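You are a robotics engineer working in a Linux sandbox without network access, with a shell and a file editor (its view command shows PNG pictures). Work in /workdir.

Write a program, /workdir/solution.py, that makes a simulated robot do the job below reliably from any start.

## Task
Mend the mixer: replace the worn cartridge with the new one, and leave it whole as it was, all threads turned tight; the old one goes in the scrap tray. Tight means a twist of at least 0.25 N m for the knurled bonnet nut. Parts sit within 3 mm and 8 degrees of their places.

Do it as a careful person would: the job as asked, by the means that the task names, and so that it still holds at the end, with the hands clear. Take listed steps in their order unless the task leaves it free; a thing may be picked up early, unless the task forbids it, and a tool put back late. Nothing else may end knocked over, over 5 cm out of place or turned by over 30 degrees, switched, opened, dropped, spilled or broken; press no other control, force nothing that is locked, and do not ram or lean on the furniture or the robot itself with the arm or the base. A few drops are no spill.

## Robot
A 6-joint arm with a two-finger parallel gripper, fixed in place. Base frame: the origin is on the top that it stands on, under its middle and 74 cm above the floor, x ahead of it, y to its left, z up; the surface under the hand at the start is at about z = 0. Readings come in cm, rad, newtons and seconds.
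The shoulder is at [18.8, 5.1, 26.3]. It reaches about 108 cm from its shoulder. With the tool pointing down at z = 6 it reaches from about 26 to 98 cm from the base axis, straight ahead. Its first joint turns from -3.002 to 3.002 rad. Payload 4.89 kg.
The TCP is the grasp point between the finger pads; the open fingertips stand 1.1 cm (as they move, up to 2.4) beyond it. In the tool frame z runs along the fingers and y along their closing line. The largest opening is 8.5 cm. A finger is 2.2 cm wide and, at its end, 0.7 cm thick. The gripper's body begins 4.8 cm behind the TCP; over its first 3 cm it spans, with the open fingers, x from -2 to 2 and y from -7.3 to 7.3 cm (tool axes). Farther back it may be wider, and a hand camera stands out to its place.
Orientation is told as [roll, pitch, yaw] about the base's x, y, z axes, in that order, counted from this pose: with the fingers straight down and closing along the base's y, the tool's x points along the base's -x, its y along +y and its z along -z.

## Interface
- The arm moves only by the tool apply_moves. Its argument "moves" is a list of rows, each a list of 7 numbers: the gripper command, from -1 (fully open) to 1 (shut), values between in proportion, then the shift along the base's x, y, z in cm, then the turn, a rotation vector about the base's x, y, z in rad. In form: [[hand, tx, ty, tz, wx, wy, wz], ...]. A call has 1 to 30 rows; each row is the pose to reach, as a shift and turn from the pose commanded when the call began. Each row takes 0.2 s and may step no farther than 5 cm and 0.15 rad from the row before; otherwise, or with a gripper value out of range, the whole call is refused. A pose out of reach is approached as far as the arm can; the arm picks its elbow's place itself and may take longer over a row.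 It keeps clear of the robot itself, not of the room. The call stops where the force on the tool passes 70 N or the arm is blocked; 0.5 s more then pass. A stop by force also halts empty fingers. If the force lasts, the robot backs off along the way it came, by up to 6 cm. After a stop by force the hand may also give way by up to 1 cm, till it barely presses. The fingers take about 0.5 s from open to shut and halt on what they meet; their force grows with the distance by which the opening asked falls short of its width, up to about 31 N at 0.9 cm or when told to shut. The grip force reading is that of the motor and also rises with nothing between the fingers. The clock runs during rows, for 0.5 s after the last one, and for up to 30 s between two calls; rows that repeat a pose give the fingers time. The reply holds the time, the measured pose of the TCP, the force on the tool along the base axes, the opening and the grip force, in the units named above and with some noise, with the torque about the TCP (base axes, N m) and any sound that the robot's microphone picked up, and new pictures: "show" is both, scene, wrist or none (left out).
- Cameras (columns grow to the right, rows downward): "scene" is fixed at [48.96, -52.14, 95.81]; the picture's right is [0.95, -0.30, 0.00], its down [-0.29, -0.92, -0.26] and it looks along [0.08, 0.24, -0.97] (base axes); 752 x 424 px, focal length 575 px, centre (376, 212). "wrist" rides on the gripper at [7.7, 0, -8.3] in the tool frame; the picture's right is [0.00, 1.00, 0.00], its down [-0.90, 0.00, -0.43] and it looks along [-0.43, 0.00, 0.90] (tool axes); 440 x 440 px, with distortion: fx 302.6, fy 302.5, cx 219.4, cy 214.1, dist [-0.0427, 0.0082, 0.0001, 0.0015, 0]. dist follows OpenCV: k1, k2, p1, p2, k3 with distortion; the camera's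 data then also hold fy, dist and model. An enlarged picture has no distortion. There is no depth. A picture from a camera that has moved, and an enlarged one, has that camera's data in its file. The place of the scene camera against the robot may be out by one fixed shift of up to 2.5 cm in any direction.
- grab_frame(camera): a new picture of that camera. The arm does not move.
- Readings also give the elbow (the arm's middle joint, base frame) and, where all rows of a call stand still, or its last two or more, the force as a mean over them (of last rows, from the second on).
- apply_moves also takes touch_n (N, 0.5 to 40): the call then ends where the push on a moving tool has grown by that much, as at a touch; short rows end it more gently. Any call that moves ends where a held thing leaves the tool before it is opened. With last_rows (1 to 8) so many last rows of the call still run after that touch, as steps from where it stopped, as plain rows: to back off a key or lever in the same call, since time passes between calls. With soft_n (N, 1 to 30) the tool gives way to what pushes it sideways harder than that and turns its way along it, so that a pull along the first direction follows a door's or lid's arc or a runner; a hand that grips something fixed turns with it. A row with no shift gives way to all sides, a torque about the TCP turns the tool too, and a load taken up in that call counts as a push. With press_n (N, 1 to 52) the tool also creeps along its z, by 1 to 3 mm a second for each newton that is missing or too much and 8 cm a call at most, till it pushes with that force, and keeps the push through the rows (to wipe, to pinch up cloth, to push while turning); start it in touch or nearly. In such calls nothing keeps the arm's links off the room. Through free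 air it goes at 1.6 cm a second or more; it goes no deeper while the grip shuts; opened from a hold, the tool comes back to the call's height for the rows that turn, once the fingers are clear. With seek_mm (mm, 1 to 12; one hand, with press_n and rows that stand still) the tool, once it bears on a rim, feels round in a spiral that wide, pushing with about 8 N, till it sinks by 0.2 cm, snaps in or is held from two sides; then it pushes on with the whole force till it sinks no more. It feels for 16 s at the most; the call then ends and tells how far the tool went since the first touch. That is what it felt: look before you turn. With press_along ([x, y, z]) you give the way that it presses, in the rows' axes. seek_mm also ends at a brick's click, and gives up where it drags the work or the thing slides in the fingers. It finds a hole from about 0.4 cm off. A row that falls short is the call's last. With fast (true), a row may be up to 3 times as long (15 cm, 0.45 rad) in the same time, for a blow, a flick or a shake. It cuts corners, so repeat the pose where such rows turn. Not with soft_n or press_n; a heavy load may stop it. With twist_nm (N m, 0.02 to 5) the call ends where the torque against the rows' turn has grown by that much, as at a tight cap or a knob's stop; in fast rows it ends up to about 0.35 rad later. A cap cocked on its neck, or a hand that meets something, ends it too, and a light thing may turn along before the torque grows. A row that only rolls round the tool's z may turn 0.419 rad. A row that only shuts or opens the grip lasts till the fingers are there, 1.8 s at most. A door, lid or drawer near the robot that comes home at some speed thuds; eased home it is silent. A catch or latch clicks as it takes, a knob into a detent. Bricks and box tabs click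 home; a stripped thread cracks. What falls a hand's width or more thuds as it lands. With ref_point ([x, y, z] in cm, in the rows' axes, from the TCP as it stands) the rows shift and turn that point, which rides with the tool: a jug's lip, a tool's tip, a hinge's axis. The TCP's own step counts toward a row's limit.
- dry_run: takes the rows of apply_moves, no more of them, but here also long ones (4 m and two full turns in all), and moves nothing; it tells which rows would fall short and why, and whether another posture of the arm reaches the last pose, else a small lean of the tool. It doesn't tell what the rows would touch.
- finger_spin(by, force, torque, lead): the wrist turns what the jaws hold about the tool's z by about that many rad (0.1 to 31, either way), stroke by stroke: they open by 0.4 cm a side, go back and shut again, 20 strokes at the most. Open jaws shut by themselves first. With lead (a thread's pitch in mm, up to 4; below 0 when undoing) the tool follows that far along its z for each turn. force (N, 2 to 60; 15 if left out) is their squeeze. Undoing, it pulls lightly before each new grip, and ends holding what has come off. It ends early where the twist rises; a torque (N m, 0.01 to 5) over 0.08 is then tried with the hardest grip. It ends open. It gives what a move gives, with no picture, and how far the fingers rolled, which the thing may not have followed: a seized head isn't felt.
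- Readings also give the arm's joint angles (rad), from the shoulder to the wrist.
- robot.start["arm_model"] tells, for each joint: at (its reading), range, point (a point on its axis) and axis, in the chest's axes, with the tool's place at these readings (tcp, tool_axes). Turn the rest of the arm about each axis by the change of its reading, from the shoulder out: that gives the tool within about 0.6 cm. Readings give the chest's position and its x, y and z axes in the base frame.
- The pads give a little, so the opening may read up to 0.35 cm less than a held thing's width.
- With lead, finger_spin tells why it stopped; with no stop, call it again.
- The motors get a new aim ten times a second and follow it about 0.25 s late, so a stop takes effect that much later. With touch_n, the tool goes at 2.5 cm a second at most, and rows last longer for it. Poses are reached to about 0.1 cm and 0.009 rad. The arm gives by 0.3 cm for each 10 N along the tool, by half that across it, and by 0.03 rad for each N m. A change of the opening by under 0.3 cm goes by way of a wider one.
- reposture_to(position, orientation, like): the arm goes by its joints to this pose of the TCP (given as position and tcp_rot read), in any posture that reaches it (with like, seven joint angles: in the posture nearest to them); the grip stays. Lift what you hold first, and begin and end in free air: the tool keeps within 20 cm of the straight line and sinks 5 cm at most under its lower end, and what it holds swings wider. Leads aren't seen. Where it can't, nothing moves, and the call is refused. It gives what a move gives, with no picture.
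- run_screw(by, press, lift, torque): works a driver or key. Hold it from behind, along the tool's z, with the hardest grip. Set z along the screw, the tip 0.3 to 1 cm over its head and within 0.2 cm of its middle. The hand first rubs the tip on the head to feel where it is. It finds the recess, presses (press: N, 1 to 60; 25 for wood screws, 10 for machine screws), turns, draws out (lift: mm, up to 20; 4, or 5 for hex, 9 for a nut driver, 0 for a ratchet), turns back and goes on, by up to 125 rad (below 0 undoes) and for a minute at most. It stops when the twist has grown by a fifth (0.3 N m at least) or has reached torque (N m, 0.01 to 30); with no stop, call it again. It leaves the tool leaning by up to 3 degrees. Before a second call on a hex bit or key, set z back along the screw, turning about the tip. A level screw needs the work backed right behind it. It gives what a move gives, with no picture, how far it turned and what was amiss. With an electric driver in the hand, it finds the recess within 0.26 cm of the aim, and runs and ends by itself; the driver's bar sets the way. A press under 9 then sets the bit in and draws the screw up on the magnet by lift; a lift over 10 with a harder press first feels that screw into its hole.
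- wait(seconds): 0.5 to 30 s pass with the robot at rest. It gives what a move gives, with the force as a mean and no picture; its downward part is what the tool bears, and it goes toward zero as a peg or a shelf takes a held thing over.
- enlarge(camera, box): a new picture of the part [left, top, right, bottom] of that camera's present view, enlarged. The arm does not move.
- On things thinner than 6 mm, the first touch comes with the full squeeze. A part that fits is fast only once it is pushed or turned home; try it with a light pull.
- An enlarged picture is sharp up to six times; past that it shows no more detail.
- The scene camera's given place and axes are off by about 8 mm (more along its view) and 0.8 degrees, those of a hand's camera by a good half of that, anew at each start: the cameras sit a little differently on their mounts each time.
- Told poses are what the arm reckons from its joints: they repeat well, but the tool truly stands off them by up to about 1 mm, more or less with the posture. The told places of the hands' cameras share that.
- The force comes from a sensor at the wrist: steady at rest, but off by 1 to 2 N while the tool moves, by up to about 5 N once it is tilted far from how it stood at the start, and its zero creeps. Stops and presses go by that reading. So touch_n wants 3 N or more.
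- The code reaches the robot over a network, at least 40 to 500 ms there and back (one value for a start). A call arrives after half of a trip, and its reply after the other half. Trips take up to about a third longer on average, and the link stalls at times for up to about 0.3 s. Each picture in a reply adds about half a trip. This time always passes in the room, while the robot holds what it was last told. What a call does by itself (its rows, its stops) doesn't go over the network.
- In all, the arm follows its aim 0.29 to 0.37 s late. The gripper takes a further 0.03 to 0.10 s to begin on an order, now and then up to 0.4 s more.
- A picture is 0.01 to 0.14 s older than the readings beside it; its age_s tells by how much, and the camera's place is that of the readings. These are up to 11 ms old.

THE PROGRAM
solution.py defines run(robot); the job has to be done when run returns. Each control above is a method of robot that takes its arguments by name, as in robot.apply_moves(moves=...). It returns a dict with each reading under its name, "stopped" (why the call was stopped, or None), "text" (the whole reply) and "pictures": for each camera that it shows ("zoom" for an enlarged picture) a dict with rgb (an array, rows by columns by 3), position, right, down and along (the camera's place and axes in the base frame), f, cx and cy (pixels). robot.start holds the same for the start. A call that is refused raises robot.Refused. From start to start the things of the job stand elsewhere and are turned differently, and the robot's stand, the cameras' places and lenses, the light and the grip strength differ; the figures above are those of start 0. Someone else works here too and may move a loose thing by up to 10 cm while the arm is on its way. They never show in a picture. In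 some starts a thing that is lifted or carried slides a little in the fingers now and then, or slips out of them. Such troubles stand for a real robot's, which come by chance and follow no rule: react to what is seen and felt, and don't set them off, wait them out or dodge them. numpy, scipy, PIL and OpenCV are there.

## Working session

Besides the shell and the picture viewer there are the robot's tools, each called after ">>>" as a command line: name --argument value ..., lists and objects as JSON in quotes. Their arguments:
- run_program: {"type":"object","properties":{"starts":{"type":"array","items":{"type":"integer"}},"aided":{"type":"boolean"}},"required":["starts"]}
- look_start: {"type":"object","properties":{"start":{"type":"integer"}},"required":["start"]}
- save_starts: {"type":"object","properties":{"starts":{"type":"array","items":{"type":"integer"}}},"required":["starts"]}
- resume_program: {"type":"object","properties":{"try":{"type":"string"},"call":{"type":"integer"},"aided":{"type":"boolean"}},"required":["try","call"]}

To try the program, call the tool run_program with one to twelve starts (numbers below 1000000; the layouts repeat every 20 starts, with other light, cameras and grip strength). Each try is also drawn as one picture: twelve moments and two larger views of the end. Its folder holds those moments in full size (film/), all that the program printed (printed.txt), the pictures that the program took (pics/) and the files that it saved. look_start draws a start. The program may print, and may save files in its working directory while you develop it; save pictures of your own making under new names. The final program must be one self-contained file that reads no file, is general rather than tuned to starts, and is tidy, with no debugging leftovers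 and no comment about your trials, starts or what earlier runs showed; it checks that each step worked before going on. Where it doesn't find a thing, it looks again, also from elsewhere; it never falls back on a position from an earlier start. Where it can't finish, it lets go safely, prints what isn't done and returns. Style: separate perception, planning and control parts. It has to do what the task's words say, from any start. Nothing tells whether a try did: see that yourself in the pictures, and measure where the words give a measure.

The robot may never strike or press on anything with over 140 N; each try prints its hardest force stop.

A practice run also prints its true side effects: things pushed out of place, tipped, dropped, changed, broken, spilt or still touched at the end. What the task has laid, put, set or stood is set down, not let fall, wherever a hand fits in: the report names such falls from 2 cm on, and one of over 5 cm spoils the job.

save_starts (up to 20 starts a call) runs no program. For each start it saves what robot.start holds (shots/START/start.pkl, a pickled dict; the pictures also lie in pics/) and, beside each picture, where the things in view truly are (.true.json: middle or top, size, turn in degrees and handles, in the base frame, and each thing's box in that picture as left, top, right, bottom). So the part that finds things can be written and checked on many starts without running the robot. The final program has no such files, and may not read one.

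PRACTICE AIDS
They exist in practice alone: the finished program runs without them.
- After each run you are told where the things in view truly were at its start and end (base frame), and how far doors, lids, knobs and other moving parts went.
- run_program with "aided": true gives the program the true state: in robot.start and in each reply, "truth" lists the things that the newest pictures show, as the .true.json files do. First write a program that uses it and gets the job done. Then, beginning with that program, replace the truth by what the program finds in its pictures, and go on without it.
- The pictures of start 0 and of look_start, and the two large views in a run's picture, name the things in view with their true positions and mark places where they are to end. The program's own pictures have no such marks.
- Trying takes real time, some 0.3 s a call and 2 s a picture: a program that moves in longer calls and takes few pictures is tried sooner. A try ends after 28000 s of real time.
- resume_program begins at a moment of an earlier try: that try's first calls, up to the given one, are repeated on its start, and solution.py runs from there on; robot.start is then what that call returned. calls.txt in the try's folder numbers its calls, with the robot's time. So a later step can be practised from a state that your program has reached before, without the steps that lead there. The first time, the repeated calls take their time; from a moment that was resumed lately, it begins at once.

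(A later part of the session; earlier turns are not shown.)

```bash
cd /workdir && cat src/e_plan.py
```

```text
# ======================================================================================
# Planning
# ======================================================================================

FINGER_ROOM = 1.8       # how much wider than a part the fingers open round it
RETREAT = 5.0           # how far the hand draws back from a part that it has let go
LOOK_HEIGHT = 18.5
SURVEY_HEIGHT = 33.0
TALLEST = 27.0          # the height taken for whatever hides the bench and is not known


class Kinematics:
    """The arm's chain of joints, from the model that the robot tells."""

    def __init__(self, start):
        model = start["arm_model"]
        chest = Place(np.array(start["chest position"]), np.array(start["chest axes"]).T)
        self.zero, self.limits = np.array(model["at"]), np.array(model["range"])
        self.points, self.directions = chest(model["point"]), np.array(model["axis"]) @ chest.axes.T
        self.tool = chest @ Place(np.array(model["tcp"]), np.array(model["tool_axes"]).T)

    def forward(self, joints):
        """The tool's place, and a point and the direction of every joint axis."""
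        moved, points, directions = Place.upright(np.zeros(3)), [], []
        for angle, point, direction in zip(joints - self.zero, self.points, self.directions):
            points.append(moved(point))
            directions.append(moved.axes @ direction)
            moved = moved.swung(angle * directions[-1], points[-1])
        return moved @ self.tool, np.array(points), np.array(directions)

    def solve(self, joints, pose):
        """The joint angles near the given ones that reach the pose, or None."""
        for _ in range(15):
            tool, points, directions = self.forward(joints)
            miss = np.r_[pose.point - tool.origin, 30 * cv2.Rodrigues(pose.axes @ tool.axes.T)[0].ravel()]
            if np.abs(miss).max() < 0.05:
                return joints
            jacobian = np.vstack([np.cross(directions, tool.origin - points).T, 30 * directions.T])
            step = np.linalg.solve(jacobian.T @ jacobian + 0.1 * np.eye(len(joints)), jacobian.T @ miss)
            joints = joints + step * min(1.0, 0.5 / np.abs(step).max())
        return None

    def follow(self, joints, start, end):
        """The joint angles after a straight move between two poses, or None if it passes a limit."""
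        steps = math.ceil(max(np.linalg.norm(end.point - start.point) / 8,
                              abs(end.yaw - start.yaw) / 0.8, abs(end.tilt - start.tilt) / 0.2, 1))
        movable = self.limits[:, 1] > self.limits[:, 0]
        for k in range(steps):
            joints = self.solve(joints, start.toward(end, (k + 1) / steps))
            if joints is None:
                return None
            room = np.minimum(joints - self.limits[:, 0], self.limits[:, 1] - joints)[movable].min()
            if room < (0.12 if k == steps - 1 else 0.03):
                return None
        return joints

    def reach(self, joints, start, end):
        """The end pose, wound the shortest way that the wrist allows, with its joint angles; or None."""
        nearest = end.wound_near(start.yaw)
        for pose in (nearest, replace(end, yaw=nearest.yaw - math.copysign(TURN, nearest.yaw - start.yaw))):
            reached = self.follow(joints, start, pose)
            if reached is not None:
                return pose, reached
        return None


def hand_boxes(opening):
    """Boxes in the tool frame that hold the pads, the fingers' links, the gripper, the camera and the wrist."""
    tip, gap = fingertips(opening), opening / 2
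    fingers = np.array([[(-PAD_HALF, gap, tip - 3.8), (PAD_HALF, gap + 0.8, tip)],
                        [(-1.4, gap + 0.7, -4.8), (1.4, gap + 3.1, tip - 2.0)]])
    body = [[(-2, -7.3, -7.8), (2, 7.3, -4.8)], [(-4, -6.5, -11), (4, 6.5, -7.8)],
            [(3, -2.4, -12.5), (10, 2.4, -7.2)], [(-4.6, -4.6, -29), (4.6, 4.6, -11)]]
    return np.vstack([fingers, np.sort(fingers * [1, -1, 1], axis=1), body])


@functools.lru_cache(maxsize=None)
def hand_points(opening):
    """Points on the faces of those boxes."""
    points = []
    for low, high in hand_boxes(opening):
        filled = np.array(list(itertools.product(*(np.linspace(a, b, math.ceil((b - a) / 1.3) + 1)
                                                   for a, b in zip(low, high)))))
        points.append(filled[((filled == low) | (filled == high)).any(1)])
    return np.vstack(points)


def widened(heights, cells):
    return cv2.dilate(heights, cv2.getStructuringElement(cv2.MORPH_ELLIPSE, (2 * cells + 1, 2 * cells + 1)))


class Bench:
    """What is known of the bench: where the job's things are, and how high anything else may reach."""

    def __init__(self, mixer):
        self.mixer, self.tray = mixer, None
        self.places = {part: self.seat(part) for part in (LEVER, DOME, NUT, WORN)}
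        self.grid = Grid(mixer.origin, 50, 0.5)
        self.shunned = np.zeros(self.grid.xy.shape[:2], bool)       # spots that turned out not to be free
        self.missed = []                                            # poses that the hand did not get to
        self.headroom = 0.0                                         # grows whenever the hand meets something
        along, across = np.moveaxis(self._local(mixer), -1, 0)
        self.fixed = np.maximum.reduce([
            2 * PLATE_TOP * (np.abs(self._local(mixer)) < PLATE_HALF).all(-1),
            SPOUT_TOP * ((along > 0) & (along < SPOUT_REACH) & (np.abs(across) < SPOUT_HALF)),
            BODY_TOP * (self.grid.distance(mixer.origin) < BODY_RADIUS)]).astype(np.float32)
        self.other = np.where(widened(self.fixed, 3) > 0, 0, TALLEST).astype(np.float32)

    def _local(self, place):
        return (self.grid.xy - place.origin[:2]) @ place.axes[:2, :2]

    def _part_heights(self, part):
        heights, points = np.zeros_like(self.fixed), self.places[part](part.hull)
        np.maximum.at(heights, self.grid.index(points), points[:, 2])
        return heights

    def _tray_heights(self):
        inside = 1 - np.linalg.norm(np.maximum(np.abs(self._local(self.tray)) - TRAY_HALF + 1, 0), axis=-1)
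        return np.select([inside > 0.4, inside > -0.2], [TRAY_FLOOR - 0.3, TRAY_TOP], 0).astype(np.float32)

    def seat(self, part):
        return self.mixer.shifted(part.seat * UP)

    def on_mixer(self, place, within=BODY_RADIUS):
        return apart(place.origin, self.mixer.origin) < within and place.origin[2] > WORN.seat - 1

    def under_spout(self, points):
        along, across, z = self.mixer.inverse(points).T
        return ((along > 0) & (along < SPOUT_REACH) & (np.abs(across) < SPOUT_HALF + 0.2) & (z < SPOUT_TOP - 2)).any()

    def in_tray(self, part):
        points = self.tray.inverse(self.places[part](part.hull))
        return (np.abs(points[:, :2]) < TRAY_HALF).all() and points[:, 2].min() < TRAY_FLOOR + 0.8

    def note(self, part, place):
        self.places[part] = place
        self.other[widened(self._part_heights(part), 4) > 0] = 0

    def note_tray(self, place):
        self.tray = place
        self.other[widened(self._tray_heights(), 4) > 0] = 0

    def carve(self, view):
        """Lowers the map wherever the view sees the bare bench through it."""
        green = cv2.medianBlur(view.colour("bench"), 5)
        for z in np.arange(0, TALLEST, 1.5):
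            self.other[(self.other > z) & (sample(green, self.grid.pixels(view, z)) > 0.7)] = z
        self.other = cv2.morphologyEx(self.other, cv2.MORPH_OPEN, np.ones((3, 3)))

    def known(self, without):
        """The heights of the mixer, the tray and the parts but one."""
        layers = [self.fixed] + [self._part_heights(part) for part in self.places if part is not without]
        return np.maximum.reduce(layers + ([self._tray_heights()] if self.tray else []))

    def beyond(self):
        """How far each cell is from the stretch of bench that has been seen round the mixer."""
        labels = ndimage.label(ndimage.binary_opening(self.other == 0, iterations=2))[0]
        return ndimage.distance_transform_edt(labels != labels[self.grid.index(self.mixer.origin)]) * self.grid.cell

    def ruled_out(self):
        """The cells where no missing part is sought: off the bench, on the mixer's top and on the known parts."""
        taken = (self.grid.distance(self.mixer.origin) < BODY_RADIUS + 1) | (self.beyond() > 4)
        for part in self.places:
            if not self.on_mixer(self.places[part]):
                taken |= widened(self._part_heights(part), 2) > 0
        return taken


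@dataclass(frozen=True)
class Grip:
    """A way to take a part: the poses at which the fingers shut in turn, and the tilt at which to put it down."""
    poses: tuple
    width: float
    room: float = FINGER_ROOM
    tilt_after: float = 0.0


class Planner:
    """Chooses poses for dealing with one part, for the bench and the arm as they are now.

    `held` is the part's place in the tool frame while it is in the fingers.
    """

    def __init__(self, bench, arm, part, held):
        self.bench, self.arm, self.part, self.held = bench, arm, part, held
        self.known = bench.known(without=part)
        self.solid, self.doubtful = widened(self.known, 1), widened(bench.other, 1)
        self.close = widened(np.maximum(self.known, bench.other), 4)
        self.under_wrist = widened(np.maximum(self.known, 0.6 * bench.other), 11)

    def crowding(self, pose, opening, held=None, snug=False):
        """How much the hand is hemmed in at the pose.

        It is infinite if the hand or what it holds meets a known thing or, unless a snug fit will do, nearly does so.
        """
        points = pose.place(hand_points(opening))
        if held is not None:
            points = np.vstack([points, (pose.place @ held)(self.part.hull) + 0.3 * UP])
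        index = self.bench.grid.index(points)
        meets, grazes, doubtful, close = (math.sqrt((points[:, 2] < heights[index]).sum())
                                          for heights in (self.known, self.solid, self.doubtful, self.close))
        if meets or (grazes and not snug):
            return math.inf
        return 25 * grazes + 1.5 * doubtful + 0.2 * close + 8 * sum(map(pose.resembles, self.bench.missed))

    def route(self, end):
        """Two poses on the way to above a pose: as far up as the hand and its load need, and then across."""
        start, height = self.arm.pose, 0.0
        body = (hand_points(FULL_OPENING) if self.held is None
                else np.vstack([hand_points(4.0), self.held(self.part.hull)]))
        for share in np.linspace(0, 1, 25):
            points = start.toward(end, share).at_height(0).place(body)
            height = max(height, (self.close[self.bench.grid.index(points)] - points[:, 2]).max())
        height += self.bench.headroom + (1.5 if self.held is None else 3.0)
        return start.at_height(max(height, start.point[2])), end.at_height(max(height, end.point[2]))

    def within_reach(self, pose):
        """Whether the arm gets to the pose and away again, and keeps its wrist off the bench and the mixer there."""
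        reached = self.arm.reach(pose)
        if reached is None:
            return False
        end, joints = reached
        corners = np.vstack([self.arm.kinematics.forward(joints)[1][3:-1], pose.backed(HAND_LENGTH).point])
        links = np.linspace(corners[:-1], corners[1:], 8).reshape(-1, 3)
        if (links[:, 2] < self.under_wrist[self.bench.grid.index(links)] + 7).any():
            return False
        lifted, across = self.route(end)
        way_in = [lifted.toward(across, share) for share in np.linspace(0, 1, 7)] + [end.raised(-0.8)]
        return self.arm.would_pass(way_in + [end.backed(RETREAT), end.backed(RETREAT).at_height(SURVEY_HEIGHT)])

    def first_within_reach(self, options, poses=lambda option: [option]):
        """Of pairs (cost, option), the cheapest option whose poses are all within reach, or None."""
        ranked = sorted((entry for entry in options if entry[0] < math.inf), key=lambda entry: entry[0])
        return next((option for _, option in ranked if all(map(self.within_reach, poses(option)))), None)

    def ventures(self, pose):
        """Whether some of the hand is over ground that has not been seen, where a wall may stand."""
        return self.bench.beyond()[self.bench.grid.index(pose.place(hand_points(FULL_OPENING)))].max() > 3

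    def lookouts(self, point):
        """Two poses over or beside a point, a quarter turn apart, from which the camera has a free sight of it."""
        options, inward = [], unit(self.bench.mixer.origin[:2] - point[:2])
        for aside, yaw in itertools.product((0, 5, 10), self.arm.pose.yaw + np.arange(-4, 4) * TURN / 8):
            poses = [Pose(at(point[:2] + aside * inward, LOOK_HEIGHT), yaw + turn) for turn in (0, QUARTER)]
            if any((point[:2] - pose.point[:2]) @ heading(pose.yaw) < -5 for pose in poses):
                continue
            sight = np.vstack([np.linspace(at(point, 3), pose.place(CAMERA_POINT), 20) for pose in poses])
            hidden = (sight[:, 2] < widened(self.known, 5)[self.bench.grid.index(sight)]).sum()
            crowded = sum(self.crowding(pose, FULL_OPENING) for pose in poses)
            options.append((hidden + 0.3 * (crowded + aside) + 0.2 * abs(yaw - self.arm.pose.yaw), poses))
        return self.first_within_reach(options, lambda poses: poses)

    def grip_pose(self, place, yaw, tilt, height, width):
        """The pose at which the pads take the part at a height on its axis, or as near to that as they may go."""
        axes, tip = Pose(place.origin, yaw, tilt).axes, fingertips(width)
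        point = place(height * UP) - axes @ ((tip - 0.8) * UP)
        lowest = point[2] - tip * math.cos(tilt) - PAD_HALF * abs(math.sin(tilt))
        floor = place(self.part.hull)[:, 2].min() + (self.part.spare if place.slant < 0.5 else 0.25)
        return Pose(point + max(floor - lowest, 0) * UP, yaw, tilt)

    def grip_options(self, place, tilts):
        """The poses at which the part fits between the pads, each with its width there."""
        part = self.part
        if 0.5 < place.slant < math.pi - 0.5:
            yaws = math.atan2(place.axes[1, 2], place.axes[0, 2]) + np.array([0, math.pi])
            end_faces = [(part.height / 2, part.height)] if part.height < part.width else []
            ways = [*itertools.product(yaws, part.waists), *itertools.product(yaws + QUARTER, end_faces)]
        else:
            yaws = place.yaw + np.arange(0, TURN, QUARTER if part is NEW else TURN / 16)
            ways = itertools.product(yaws, [(part.spare + 0.8, part.width)] if place.slant < 0.5 else part.waists)
        for (yaw, (height, width)), tilt in itertools.product(ways, tilts):
            pose, boxes = self.grip_pose(place, yaw, tilt, height, width), hand_boxes(width + 0.3)
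            hull = (pose.place.inverse @ place)(part.hull)[:, None]
            if not ((hull > boxes[:, 0] - 0.15 * AHEAD) & (hull < boxes[:, 1] + 0.15 * AHEAD)).all(-1).any():
                yield pose, width

    def carrying_grip(self, place):
        """A grip from straight above that is fit for taking the part where it belongs, or None.

        A first grip across the final one centres the part in the hand, where there is room for it.
        """
        if place.slant > 0.1 and self.part is not WORN:
            return None
        options = []
        for pose, width in self.grip_options(place, [0.0]):
            cost = self.crowding(pose, width + FINGER_ROOM) + 0.1 * abs(wrap(pose.yaw - self.arm.pose.yaw))
            if self.part is LEVER:
                cost += 3 * abs(math.sin(pose.yaw - place.yaw)) + 0.5 * abs(wrap(pose.yaw - place.yaw))
            if self.part is not WORN and self.arm.reach(self.fitting_pose(pose.place.inverse @ place)) is None:
                continue
            options.append((cost + 4, Grip((pose,), width)))
            for turn in (QUARTER, -QUARTER) if self.part in (NEW, NUT, DOME) else ():
                across = replace(pose, yaw=pose.yaw + turn)
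                options.append((cost + self.crowding(across, width + FINGER_ROOM)
                                + self.crowding(pose.toward(across, 0.5), width + FINGER_ROOM) / 2,
                                Grip((across, pose), width)))
        options = [(cost, grip) for cost, grip in options if cost < math.inf and self.arm.can_roll(grip.poses)]
        return self.first_within_reach(options, lambda grip: grip.poses)

    def righting_grip(self, place):
        """A grip by which the part can be stood on a free spot, or else laid there on its side; or None."""
        tilts, options = np.radians(np.arange(-40, 71, 10)), []

        def awkwardness(held, tilt):
            hand = Pose(np.zeros(3), 0.0, tilt).place
            after = hand @ held
            lowest = after(self.part.hull)[:, 2].min()
            poised = after(self.part.middle)[2] - lowest + 20 * max(lowest - hand(hand_points(4.0))[:, 2].min(), 0)
            askew = max(after.slant, 0.15) if after.slant < 0.45 else 2.4 + 3 * min(abs(after.slant - QUARTER), 0.25)
            return 10 * askew + poised + (tilt - 0.2) ** 2

        for pose, width in self.grip_options(place, tilts):
            held = pose.place.inverse @ place
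            cost, tilt_after = min((awkwardness(held, tilt) + (pose.tilt - 0.2) ** 2, tilt) for tilt in tilts)
            for lift, room in ((0.0, FINGER_ROOM), (0.5, FINGER_ROOM), (0.0, 0.7), (0.5, 0.7)):
                crowded = self.crowding(pose.raised(lift), width + room, snug=True)
                grip = Grip((pose.raised(lift),), width, room, tilt_after)
                options.append((cost + 2 * lift - 3 * room + crowded, grip))
        return self.first_within_reach(options, lambda grip: grip.poses)

    def way_out(self):
        """The pose, just off the bench, that draws the held part from under the spout most freely."""
        start, mixer, options = self.arm.pose.raised(0.3), self.bench.mixer, []
        hand, load = start.place(hand_points(round(self.arm.width, 1))), (start.place @ self.held)(self.part.hull)
        for turn in np.arange(0, TURN, TURN / 48):
            way = at(heading(mixer.yaw + turn), 0)
            distance = next(cm for cm in itertools.count(1) if not self.bench.under_spout(load + cm * way))
            shifts = np.linspace(0, distance * way, 10)[:, None]
            grazes = (hand[:, 2] < self.solid[self.bench.grid.index(hand + shifts)]).sum()
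            grazes += (np.linalg.norm(mixer.inverse(load + shifts)[..., :2], axis=-1) < BODY_RADIUS).sum()
            options.append((distance + grazes, replace(start, point=start.point + distance * way)))
        return min(options, key=lambda entry: entry[0])[1]

    def _setting_pose(self, xy, yaw, tilt, floor):
        """The pose at which the held part, or else a fingertip, just touches a level with its middle over a point."""
        hand = Pose(np.zeros(3), yaw, tilt).place
        lowest = min((hand @ self.held)(self.part.hull)[:, 2].min(), hand(hand_points(4.0))[:, 2].min() - 0.05)
        return Pose(at(xy[:2] - (hand @ self.held)(self.part.middle)[:2], floor - lowest), yaw, tilt)

    def _setting_options(self, spots, tilt, floor):
        for (cost, xy), turn in itertools.product(spots, np.arange(-6, 6) * TURN / 12):
            pose = self._setting_pose(xy, self.arm.pose.yaw + turn, tilt, floor)
            opening = round(self.arm.width + FINGER_ROOM, 1)
            crowded = (self.crowding(pose.raised(0.2), opening, self.held)
                       + self.crowding(pose.backed(RETREAT), FULL_OPENING))
            yield cost + 0.3 * abs(turn) + crowded, pose

    def parking_pose(self, tilt):
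        """A pose that puts the held part on a roomy spot of the bench, not far from the mixer; or None."""
        grid = self.bench.grid
        to_known = ndimage.distance_transform_edt((self.known == 0) & ~self.bench.shunned) * grid.cell
        to_other = ndimage.distance_transform_edt(self.bench.other == 0) * grid.cell
        from_mixer, from_arm = grid.distance(self.bench.mixer.origin), grid.distance(self.arm.kinematics.points[0])
        room = self.part.radius + 1.5
        cost = (np.maximum(room + 3.5 - to_known, 0) + 0.6 * np.maximum(13 - to_other, 0)
                + np.maximum(14 - from_mixer, 0) + 0.15 * from_mixer + 0.05 * grid.distance(self.arm.pose.point)
                + 0.5 * np.maximum(np.abs(from_arm - 58) - 18, 0))
        cost[(to_known < room) | (to_other < room)] = math.inf
        spots = []
        while len(spots) < 18 and cost.min() < math.inf:
            merit, xy = grid.peak(-cost)
            spots.append((-merit, xy))
            cost[grid.distance(xy) < 5] = math.inf
        lying = (Pose(np.zeros(3), 0.0, tilt).place @ self.held).slant > 0.5

        def with_next_grips(pose):
            return [pose] + [Pose(pose.point, pose.yaw + turn) for turn in (0.0, math.pi) if lying]

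        return self.first_within_reach(self._setting_options(spots, tilt, 0.0), with_next_grips)

    def scrapping_pose(self):
        """A pose that puts the held part in the tray, or None."""
        spots = [(0.5 * math.hypot(x, 2 * y), self.bench.tray((x, y, 0))) for x in (0, -2, 2) for y in (0, -1, 1)]
        return self.first_within_reach(self._setting_options(spots, level_tilt(self.held), TRAY_FLOOR))

    def fitting_pose(self, held):
        """The pose at which the held part is in its seat."""
        tilt = level_tilt(held)
        yaw = self.bench.mixer.yaw
        if self.part is not NUT:
            yaw -= (Pose(np.zeros(3), 0.0, tilt).place @ held).yaw
        hand = Pose(np.zeros(3), yaw, tilt)
        return replace(hand, point=self.bench.seat(self.part).origin - hand.place(held.origin))


def level_tilt(held):
    """The hand's tilt that makes up for a small swing of the held part between the pads."""
    tilt = math.atan2(held.axes[0, 2], -held.axes[2, 2])
    return tilt if 0.025 < abs(tilt) < 0.5 else 0.0
```

```bash
cd /workdir && cat src/g_job.py | head -330
```

```text
class Hand:
    """Takes the hand about the bench, and grips, watches and lets go of parts."""

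    def __init__(self, arm, eyes, bench):
        self.arm, self.eyes, self.bench = arm, eyes, bench
        self.part = self.held = None        # the part in the fingers, and its place in the tool frame

    def planner(self, part=None):
        return Planner(self.bench, self.arm, part or self.part, self.held)

    @property
    def load(self):
        """The place of the held part in the base frame."""
        return self.arm.hand @ self.held

    def hold(self, part, held):
        self.part, self.held = part, held
        self.arm.sounds.clear()

    def _part_with(self):
        self.bench.places[self.part] = self.load
        self.part = self.held = None

    def check_load(self):
        """Looks at the held part and takes note of any slide. Tells whether it was recognised."""
        if self.arm.empty:
            self._part_with()
            raise Setback("it slipped out of the fingers")
        view = self.eyes.close_up(self.load(self.part.height / 2 * UP), 4.5)
        sighting = find_held(self.part, self.load, view, self.arm.hand)
        dbg("held", self.part, sighting, [view], self.arm.hand)  #DEV
        if sighting.sure:
            self.held = self.arm.hand.inverse @ sighting.place
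        return sighting.sure

    def try_move(self, pose, **options):
        """Goes straight to the pose, and tells whether it arrived."""
        width = self.arm.width
        arrived = self.arm.glide(pose, **options)
        alarm = "left the tool" in self.arm.stopped
        if self.part and (alarm or "thud" in self.arm.sounds or self.arm.empty or self.arm.width < width - 0.3):
            self.arm.pause(1.5)
            self.arm.sounds.clear()
            self.check_load()
            return self.try_move(pose, **options) if alarm else arrived
        return arrived

    def move(self, pose, **options):
        if not self.try_move(pose, **options):
            if self.arm.stopped != FELL_SHORT:
                self.bench.headroom = min(self.bench.headroom + 3, 6)
            raise Setback(f"the arm did not arrive ({self.arm.stopped})")

    def travel(self, pose):
        """Goes up as far as needed, and across to above the pose. Gives the pose as the wrist is then wound."""
        reached = self.arm.reach(pose)
        if reached is None:
            raise Setback("a pose is out of the arm's reach")
        planner = self.planner()
        lifted, across = planner.route(reached[0])
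        if lifted.point[2] > self.arm.pose.point[2]:
            self.move(lifted, step=2.0)
        if planner.ventures(across):
            print("ventures", across.point.round(1))  #DEV
            self.move(across, step=1.5, touch_n=10)
        else:
            self.move(across)
        return reached[0]

    def grasp(self, grip):
        """Lowers the open fingers round a part and shuts them, at each of the grip's poses."""
        opening = grip.width + grip.room
        self.arm.preset(opening)
        self.bench.missed.append(grip.poses[0])
        first = self.travel(grip.poses[0])
        if not any(self.try_move(first, step=0.4, touch_n=push) or self.arm.hand.origin[2] < first.point[2] + 0.4
                   for push in (6, 4)):
            raise Setback("the fingers met something on their way down")
        self.bench.missed.pop()
        for pose in grip.poses:
            if pose is not grip.poses[0]:
                self.arm.fingers(opening)
                self.arm.roll(first.yaw + pose.yaw - grip.poses[0].yaw)
            self.arm.settle()
            self.arm.squeeze(grip.width)
            if abs(self.arm.width - grip.width) > 0.3:
                width = self.arm.width
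                self.arm.fingers(opening)
                raise Setback(f"the fingers shut to {width:.1f} cm and not to {grip.width:.1f} cm")

    def release(self):
        """Opens the fingers and draws them back off the part."""
        self._part_with()
        self.arm.fingers(self.arm.width + FINGER_ROOM)
        self.move(self.arm.pose.backed(RETREAT), step=1.0)

    def set_down(self, pose):
        """From above the pose, lowers the held part till it bears and lets go. Tells whether the way was free."""
        before = self.load(self.part.hull)[:, 2].min()
        recognised = self.check_load()
        pose = pose.raised(before - self.load(self.part.hull)[:, 2].min())
        if recognised and self.arm.pose.point[2] > pose.point[2] + 5:
            self.move(pose.raised(4.0), step=1.5)
        if self.try_move(pose.raised(1.2), step=0.5, touch_n=5):
            self.try_move(pose.raised(-0.6), step=0.1, touch_n=3.5)
        elif recognised and self.check_load() and self.load(self.part.hull)[:, 2].min() > 1.5:
            return False
        self.release()
        return True


def survey_poses(arm, middle):
    """Poses from which the hand's camera sees the mixer and the bench from four sides."""
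    yaws = np.mean(arm.wrist_range()) + QUARTER * np.array([1.5, 0.5, -0.5, -1.5])
    return [Pose(at(middle - 4 * heading(yaw), SURVEY_HEIGHT), yaw) for yaw in yaws]


def fly(arm, pose):
    """Takes the hand to a pose high over everything, before the bench is known. Tells whether it arrived."""
    arm.glide(arm.pose.at_height(max(arm.pose.point[2], SURVEY_HEIGHT)))
    reached = arm.reach(pose)
    return reached is not None and arm.glide(reached[0])


def mixer_guesses(arm, eyes):
    """Points where the mixer may be: first as seen from the start, then from other poses."""
    grid = Grid((35, 0), 75, 0.5)
    for bearing in (None, -0.7, 0.0, -1.4, 0.7, 1.4):
        if bearing is None or fly(arm, Pose(at(55 * heading(bearing), 42), bearing, 0.3)):
            found = [find_plate(view, grid, spread(0, math.pi, 0.1)) for view in (eyes.scene(), eyes.wide())]
            yield from (middle for score, middle, _ in sorted(found, key=lambda entry: -entry[0]) if score > 0.04)


def study_mixer(arm, eyes, guess):
    """Looks at the mixer from all round and calibrates the camera on it. Gives its place and a survey, or None."""
    if not fly(arm, Pose(at(guess, SURVEY_HEIGHT), arm.pose.yaw)):
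        return None
    score, middle, yaw = find_plate(eyes.wide(), Grid(guess, 25, 0.4), spread(0, math.pi, 0.07))
    if score < 0.08:
        return None
    survey, close_ups = [], []
    for pose in survey_poses(arm, middle):
        if arm.glide(pose):
            survey.append((pose, eyes.wide()))
            close_ups.append(eyes.close_up(at(middle, 3), 8.5))
    if not arm.glide(Pose(at(middle, LOOK_HEIGHT), arm.pose.yaw), step=2.0):
        return None
    for pose, _ in reversed(survey):
        if arm.roll(pose.yaw):
            close_ups.append(eyes.close_up(at(middle, 5), 8.5))
    fitted = calibrate(close_ups, middle, yaw)
    if fitted is None:
        return None
    mixer, eyes.mount = fitted
    eyes.cast = np.median([view.cast for _, view in survey], 0)
    print("mixer", mixer.origin.round(2), round(math.degrees(mixer.yaw), 1))  #DEV
    return mixer, [(pose, view.remount(eyes.mount).hide_fingers(pose.place, arm.width)) for pose, view in survey]


class Scout:
    """Finds things by taking the hand's camera to where they may be."""

    def __init__(self, hand, survey):
        self.hand, self.arm, self.eyes, self.bench = hand, hand.arm, hand.eyes, hand.bench
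        self.poses, self.views = zip(*survey)
        for view in self.views:
            self.bench.carve(view)
        tray = find_tray(self.views, self.bench.grid)
        if tray is not None:
            self.bench.note_tray(tray)

    def _go(self, pose):
        if self.hand.part is None:
            self.arm.preset(FULL_OPENING)
        self.hand.travel(pose)

    def glance(self):
        """A wide view from where the hand is."""
        view = self.eyes.wide()
        if self.hand.part is not None:
            view.hide(self.hand.load(self.hand.part.hull))
        self.bench.carve(view)
        return view

    def _tour(self):
        """New views from the poses of the first survey."""
        views = []
        for pose in self.poses:
            self._go(pose)
            views.append(self.glance())
        return views

    def wide_tour(self):
        """Views from straight above, round the mixer as far as the bench and the arm allow."""
        hub, views = Pose(self.bench.mixer((SURVEY_HEIGHT + 5) * UP), self.poses[1].yaw, 0.3), []
        for angle in spread(0, TURN, TURN / 6):
            self._go(hub)
            planner = self.hand.planner()
            poses = (replace(hub, point=hub.point + at(out * heading(angle), 0)) for out in (22, 15, 8))
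            self._go(next((pose for pose in poses if not planner.ventures(pose) and planner.within_reach(pose)), hub))
            views.append(self.glance())
        self._go(hub)
        return views

    def _close_ups(self, poses, point, radius):
        """Views of a point from poses that differ by their yaw alone."""
        self._go(poses[0])
        views = [self.eyes.close_up(point, radius)]
        reached = self.arm.reach(replace(self.arm.pose, yaw=poses[1].yaw))
        if reached is not None and self.arm.roll(reached[0].yaw):
            views.append(self.eyes.close_up(point, radius))
        return views

    def on_mixer(self, part):
        """The part's place if it is on the mixer, or None."""
        side = math.copysign(QUARTER, wrap(self.arm.pose.yaw - self.bench.mixer.yaw))
        poses = [Pose(at(self.bench.mixer.origin, LOOK_HEIGHT), self.bench.mixer.yaw + turn) for turn in (side, -side)]
        views = self._close_ups(poses, self.bench.seat(part)(part.height * UP), 4.5)
        sighting = find_on_mixer(part, views, self.bench.mixer)
        dbg("mixer", part, sighting, views)  #DEV
        return sighting.place if sighting.sure else None

    def near(self, part, spot):
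        """The part's place if it rests near the spot, or None."""
        poses = self.hand.planner().lookouts(spot)
        if poses is None:
            return None
        views = [view.hide_mixer(self.bench.mixer)
                 for view in self._close_ups(poses, at(spot, part.height / 2), part.radius + 3.5)]
        sighting = find_resting(part, views, spot, 3.0)
        if sighting.edges < 0.62 and min(sighting.colour, sighting.surroundings) > 0.5:
            sighting = find_propped(part, views, sighting)
        dbg("rest", part, sighting, views)  #DEV
        possible = apart(sighting.place(part.middle), self.bench.mixer.origin) > BODY_RADIUS
        return settled(part, sighting.place) if sighting.sure and possible else None

    def _spots(self, part):
        """Points where the part may lie; more of the bench is searched as they run out."""
        bench = self.bench
        if part in bench.places:
            yield bench.places.pop(part)(part.middle)
        else:
            yield from itertools.islice(likely_spots(part, self.views, self.views, bench.grid, bench.ruled_out()), 1)
        yield from likely_spots(part, self._tour(), self.views, bench.grid, bench.ruled_out())
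        views = self.wide_tour()
        yield from likely_spots(part, views, [], bench.grid, bench.ruled_out() | (widened(bench.known(part), 3) > 0))

    def find(self, part):
        """Finds the part wherever it is, and notes its place."""
        last = self.bench.places.get(part)
        place = self.on_mixer(part) if last and self.bench.on_mixer(last, within=8.0) else None
        place = place or next(filter(None, (self.near(part, spot) for spot in self._spots(part))), None)
        place = place or self.on_mixer(part)
        if place is None:
            raise Trouble(f"the {part.name} is nowhere to be seen")
        if last and not part.keyed and place.slant < 0.06:
            place = Place.upright(place.origin, last.yaw)
        self.bench.note(part, place)
        return place

    def find_tray(self):
        """Looks at the tray where it was, else all over the bench, and notes its place."""
        for search in (self._tour, self.wide_tour, list):
            if self.bench.tray is not None:
                self._go(Pose(at(self.bench.tray.origin, LOOK_HEIGHT), self.arm.pose.yaw))
                tray = find_tray([self.glance()], Grid(self.bench.tray.origin, 20, 0.25))
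                if tray is not None:
                    self.bench.note_tray(tray)
                    return
            views = search()
            self.bench.tray = find_tray(views, self.bench.grid) if views else None
        raise Trouble("the scrap tray is nowhere to be seen")


class Fitter:
    """Does the steps of the job, each with its checks."""

    ATTEMPTS = 6
    TIGHT = 0.35    # N m, with a margin over the 0.25 that is asked

    def __init__(self, hand, scout):
        self.hand, self.scout, self.arm, self.bench = hand, scout, hand.arm, hand.bench
        self.untouched = set(self.bench.places)

    def bring(self, part, deliver):
        """Fetches the part and delivers it, beginning again after each setback."""
        for _ in range(self.ATTEMPTS):
            try:
                if self.hand.part is None:
                    self.fetch(part)
                deliver(self, part)
                return
            except (Setback, self.arm.robot.Refused) as setback:
                print(f"Setback with the {part.name}: {setback}.")
        raise Trouble(f"too many setbacks with the {part.name}")

    def plan(self, part, question, *details):
        """Asks the planner. Where it finds no way, more of the bench is looked at and it is asked again."""
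        answer = question(self.hand.planner(part), *details)
        if answer is None:
            self.scout.wide_tour()
            answer = question(self.hand.planner(part), *details)
        return answer

    def fetch(self, part):
        """Ends with the part in the hand, held from above. A part that has fallen over is stood up first."""
        for _ in range(6):
            place = self.bench.places[part] if part in self.untouched else self.scout.find(part)
            self.untouched.discard(part)
            if self.bench.on_mixer(place) and place.slant < 0.35:
                self.take_off(part, place)
                return
            grip = self.hand.planner(part).carrying_grip(place)
            if grip is not None:
                self.pick_up(part, place, grip)
                return
            grip = self.plan(part, Planner.righting_grip, place)
            if grip is None:
                raise Trouble(f"the {part.name} lies where the hand cannot get at it")
            print("righting", round(math.degrees(place.slant)), grip.poses[0].point.round(1), np.degrees([grip.poses[0].yaw, grip.poses[0].tilt, grip.tilt_after]).round())  #DEV
            self.pick_up(part, place, grip)
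            self.park(part, grip.tilt_after)
        raise Setback("it does not stay upright")

    def pick_up(self, part, place, grip):
        self.hand.grasp(grip)
        self.hand.hold(part, grip.poses[-1].place.inverse @ place)
        if self.bench.under_spout(place(part.hull)):
```

```bash
cd /workdir && sed -n 330,700p src/g_job.py
```

```text
        if self.bench.under_spout(place(part.hull)):
            print("way out", (self.hand.planner().way_out().point - self.arm.pose.point).round(1))  #DEV
            if not self.hand.try_move(self.hand.planner().way_out(), step=0.4, touch_n=8):
                self.hand.release()
                raise Setback("it is caught under the spout")
        self.hand.move(self.arm.pose.raised(1.5), step=0.5)

    def take_off(self, part, place):
        """Takes the part off the mixer."""
        place = Place.upright(place.origin, place.yaw if part.keyed else self.bench.mixer.yaw)
        pose = self.hand.planner(part).grip_pose(place, place.yaw, 0.0, 0.0, part.width)
        self.hand.grasp(Grip((pose,), part.width))
        if part is NUT:
            self.unscrew()
        self.hand.hold(part, pose.place.inverse @ place)
        self.hand.move(self.arm.pose.raised(3.5), step=0.4)
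        self.hand.check_load()

    def park(self, part, tilt=None):
        """Sets the held part down on a spot of the bench that is seen to be free."""
        for looks_left in (3, 2, 1, 0):
            pose = self.plan(part, Planner.parking_pose, level_tilt(self.hand.held) if tilt is None else tilt)
            if pose is None:
                raise Trouble(f"there is no free spot for the {part.name}")
            pose = self.hand.travel(pose)
            footprint = (pose.place @ self.hand.held)(part.middle + 1.3 * (part.hull - part.middle))
            blind = abs(pose.tilt) > 0.3 or self.arm.pose.point[2] < pose.point[2] + 6
            if (blind or not looks_left or is_bare(self.scout.glance(), footprint)) and self.hand.set_down(pose):
                return
            print("spot refused", pose.point.round(1))  #DEV
            self.bench.shunned[self.bench.grid.index(footprint)] = True
        raise Trouble(f"there is no free spot for the {part.name}")

    def scrap(self, part):
        """Sets the held part down in the tray."""
        self.scout.find_tray()
        self.hand.check_load()
        pose = self.hand.planner().scrapping_pose()
        if pose is None:
            raise Trouble("the hand cannot get at the scrap tray")
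        if not self.hand.set_down(self.hand.travel(pose)):
            raise Setback("it met something over the tray")
        self.scout.find_tray()
        seen = self.scout.near(part, self.bench.places[part](part.middle))
        if seen is not None:
            self.bench.note(part, seen)
        if not self.bench.in_tray(part):
            raise Setback("it is not in the tray")

    def fit(self, part):
        """Puts the held part in its seat, and looks whether it sits there."""
        self.hand.travel(self.hand.planner().fitting_pose(self.hand.held))
        self.hand.check_load()
        if not self.insert(part):
            self.hand.move(self.arm.pose.raised(3.5), step=0.4)
            self.park(part)
            raise Setback("it did not go into its seat")
        screwed = part is not NUT or self.screw_on()
        self.hand.release()
        place = self.scout.on_mixer(part)
        if place is not None:
            self.bench.note(part, place)
        seat, place = self.bench.seat(part), self.bench.places[part]
        turned_by = abs(wrap(place.yaw - seat.yaw)) if part.keyed else 0.0
        if not screwed or place.origin[2] - part.seat > 0.25 or max(turned_by, place.slant) > 0.12:
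            raise Setback("it does not sit fast in its seat")

    def insert(self, part):
        """Lowers the held part onto its seat, feeling round where it catches. Tells whether it got there."""
        goal = self.hand.planner().fitting_pose(self.hand.held).wound_near(self.arm.pose.yaw)
        landing = part.seat + (THREAD_TURNS * THREAD_LEAD if part is NUT else 0.0)
        push = 8 if part in (DOME, LEVER) else 4

        def is_home():
            return self.hand.load.origin[2] < landing + 0.3

        self.hand.move(goal.raised(4.4), step=1.0)
        self.arm.settle()
        for turn, reach_mm in ((0.0, 2), (0.05, 2), (-0.05, 3), (0.0, 4), (0.0, 0)):
            self.hand.try_move(self.arm.pose.at_height(goal.point[2] - 0.6), step=0.15, touch_n=push)
            print("in", part.name, round(self.hand.load.origin[2] - landing, 2), self.arm.sounds)  #DEV
            if is_home() or self.hand.check_load() and is_home():
                return True
            if reach_mm and part.keyed:
                self.hand.move(replace(self.arm.pose.raised(0.1), yaw=goal.yaw + turn))
            if reach_mm:
                self.arm.seek(reach_mm)
        return False

    def _regrip(self, yaw, lift=0.0):
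        """Takes the nut afresh at the yaw. Gives the twist that is read while the fingers are off it."""
        self.arm.fingers(NUT.width + 1.4)
        self.arm.glide(Pose(at(self.bench.mixer.origin, self.arm.pose.point[2] + lift), self.arm.pose.yaw))
        self.arm.roll(yaw)
        zero = self.arm.twist
        self.arm.squeeze(NUT.width)
        return zero

    def _stroke(self, yaw, press=0.0, **options):
        """Turns the nut to the yaw, following the thread. Tells whether it got there."""
        start = self.arm.pose
        rise = (yaw - start.yaw) * THREAD_LEAD / TURN - press
        return self.arm.glide(Pose(at(self.bench.mixer.origin, start.point[2] + rise), yaw), turn=0.12, **options)

    def unscrew(self):
        """Undoes the gripped nut stroke by stroke, till it follows a light pull."""
        for _ in range(7):
            low, high = self.arm.wrist_range()
            self._stroke(high)
            before = self.arm.hand.origin[2]
            self.arm.glide(self.arm.pose.raised(0.35), rest=2)
            print("pull", round(self.arm.hand.origin[2] - before, 2))  #DEV
            if self.arm.hand.origin[2] > before + 0.25:
                return
            self.arm.glide(self.arm.pose.raised(-0.35))
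            self._regrip(low)
        self.arm.fingers(NUT.width + FINGER_ROOM)
        raise Setback("it does not come off")

    def screw_on(self):
        """Runs the nut down and tightens it. Tells whether it then bears the twist that is asked."""
        for _ in range(7):
            low, high = self.arm.wrist_range()
            stopped = not self._stroke(low, press=0.12, twist_nm=self.TIGHT)
            resists = stopped or abs(self.arm.twist) > self.TIGHT / 2
            zero = self._regrip(high, lift=0.0 if stopped else 0.12)
            if resists and self._holds_twist(zero):
                return True
        return False

    def _holds_twist(self, zero):
        """Turns on in small steps till four readings of the twist, since single ones scatter, show it tight."""
        shown = 0
        for _ in range(30):
            self.arm.glide(replace(self.arm.pose, yaw=self.arm.pose.yaw - 0.04), rest=2)
            shown += self.arm.twist - zero > self.TIGHT
            print("twist", round(self.arm.twist - zero, 2), self.arm.sounds)  #DEV
            if shown == 4:
                return True
        return False

    def withdraw(self):
        """Sets down whatever is still held, and takes the hand clear."""
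        if self.hand.part is not None:
            self.park(self.hand.part)
        self.arm.fingers(min(self.arm.width + FINGER_ROOM, FULL_OPENING))
        self.arm.glide(self.arm.pose.at_height(SURVEY_HEIGHT))


STEPS = (("take off the lever", LEVER, Fitter.park),
         ("take off the dome", DOME, Fitter.park),
         ("undo the bonnet nut", NUT, Fitter.park),
         ("put the worn cartridge in the scrap tray", WORN, Fitter.scrap),
         ("fit the new cartridge", NEW, Fitter.fit),
         ("tighten the bonnet nut", NUT, Fitter.fit),
         ("fit the dome", DOME, Fitter.fit),
         ("fit the lever", LEVER, Fitter.fit))


def run(robot):
    arm = Arm(robot)
    eyes = Eyes(robot, arm)
    found = next(filter(None, (study_mixer(arm, eyes, guess) for guess in mixer_guesses(arm, eyes))), None)
    if found is None:
        print("Nothing is done: the mixer is nowhere to be seen.")
        return
    mixer, survey = found
    hand = Hand(arm, eyes, Bench(mixer))
    fitter = Fitter(hand, Scout(hand, survey))
    robot.fitter = fitter  #DEV
    steps = list(STEPS)
    try:
        while steps:
            fitter.bring(*steps[0][1:])
            steps.pop(0)
        print("The mixer is mended.")
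    except Trouble as trouble:
        print(f"Stopped, since {trouble}. Not done: {'; '.join(step[0] for step in steps)}.")
    try:
        fitter.withdraw()
    except (Trouble, Setback, robot.Refused) as trouble:
        print(f"The hand could not be taken clear: {trouble}.")
```

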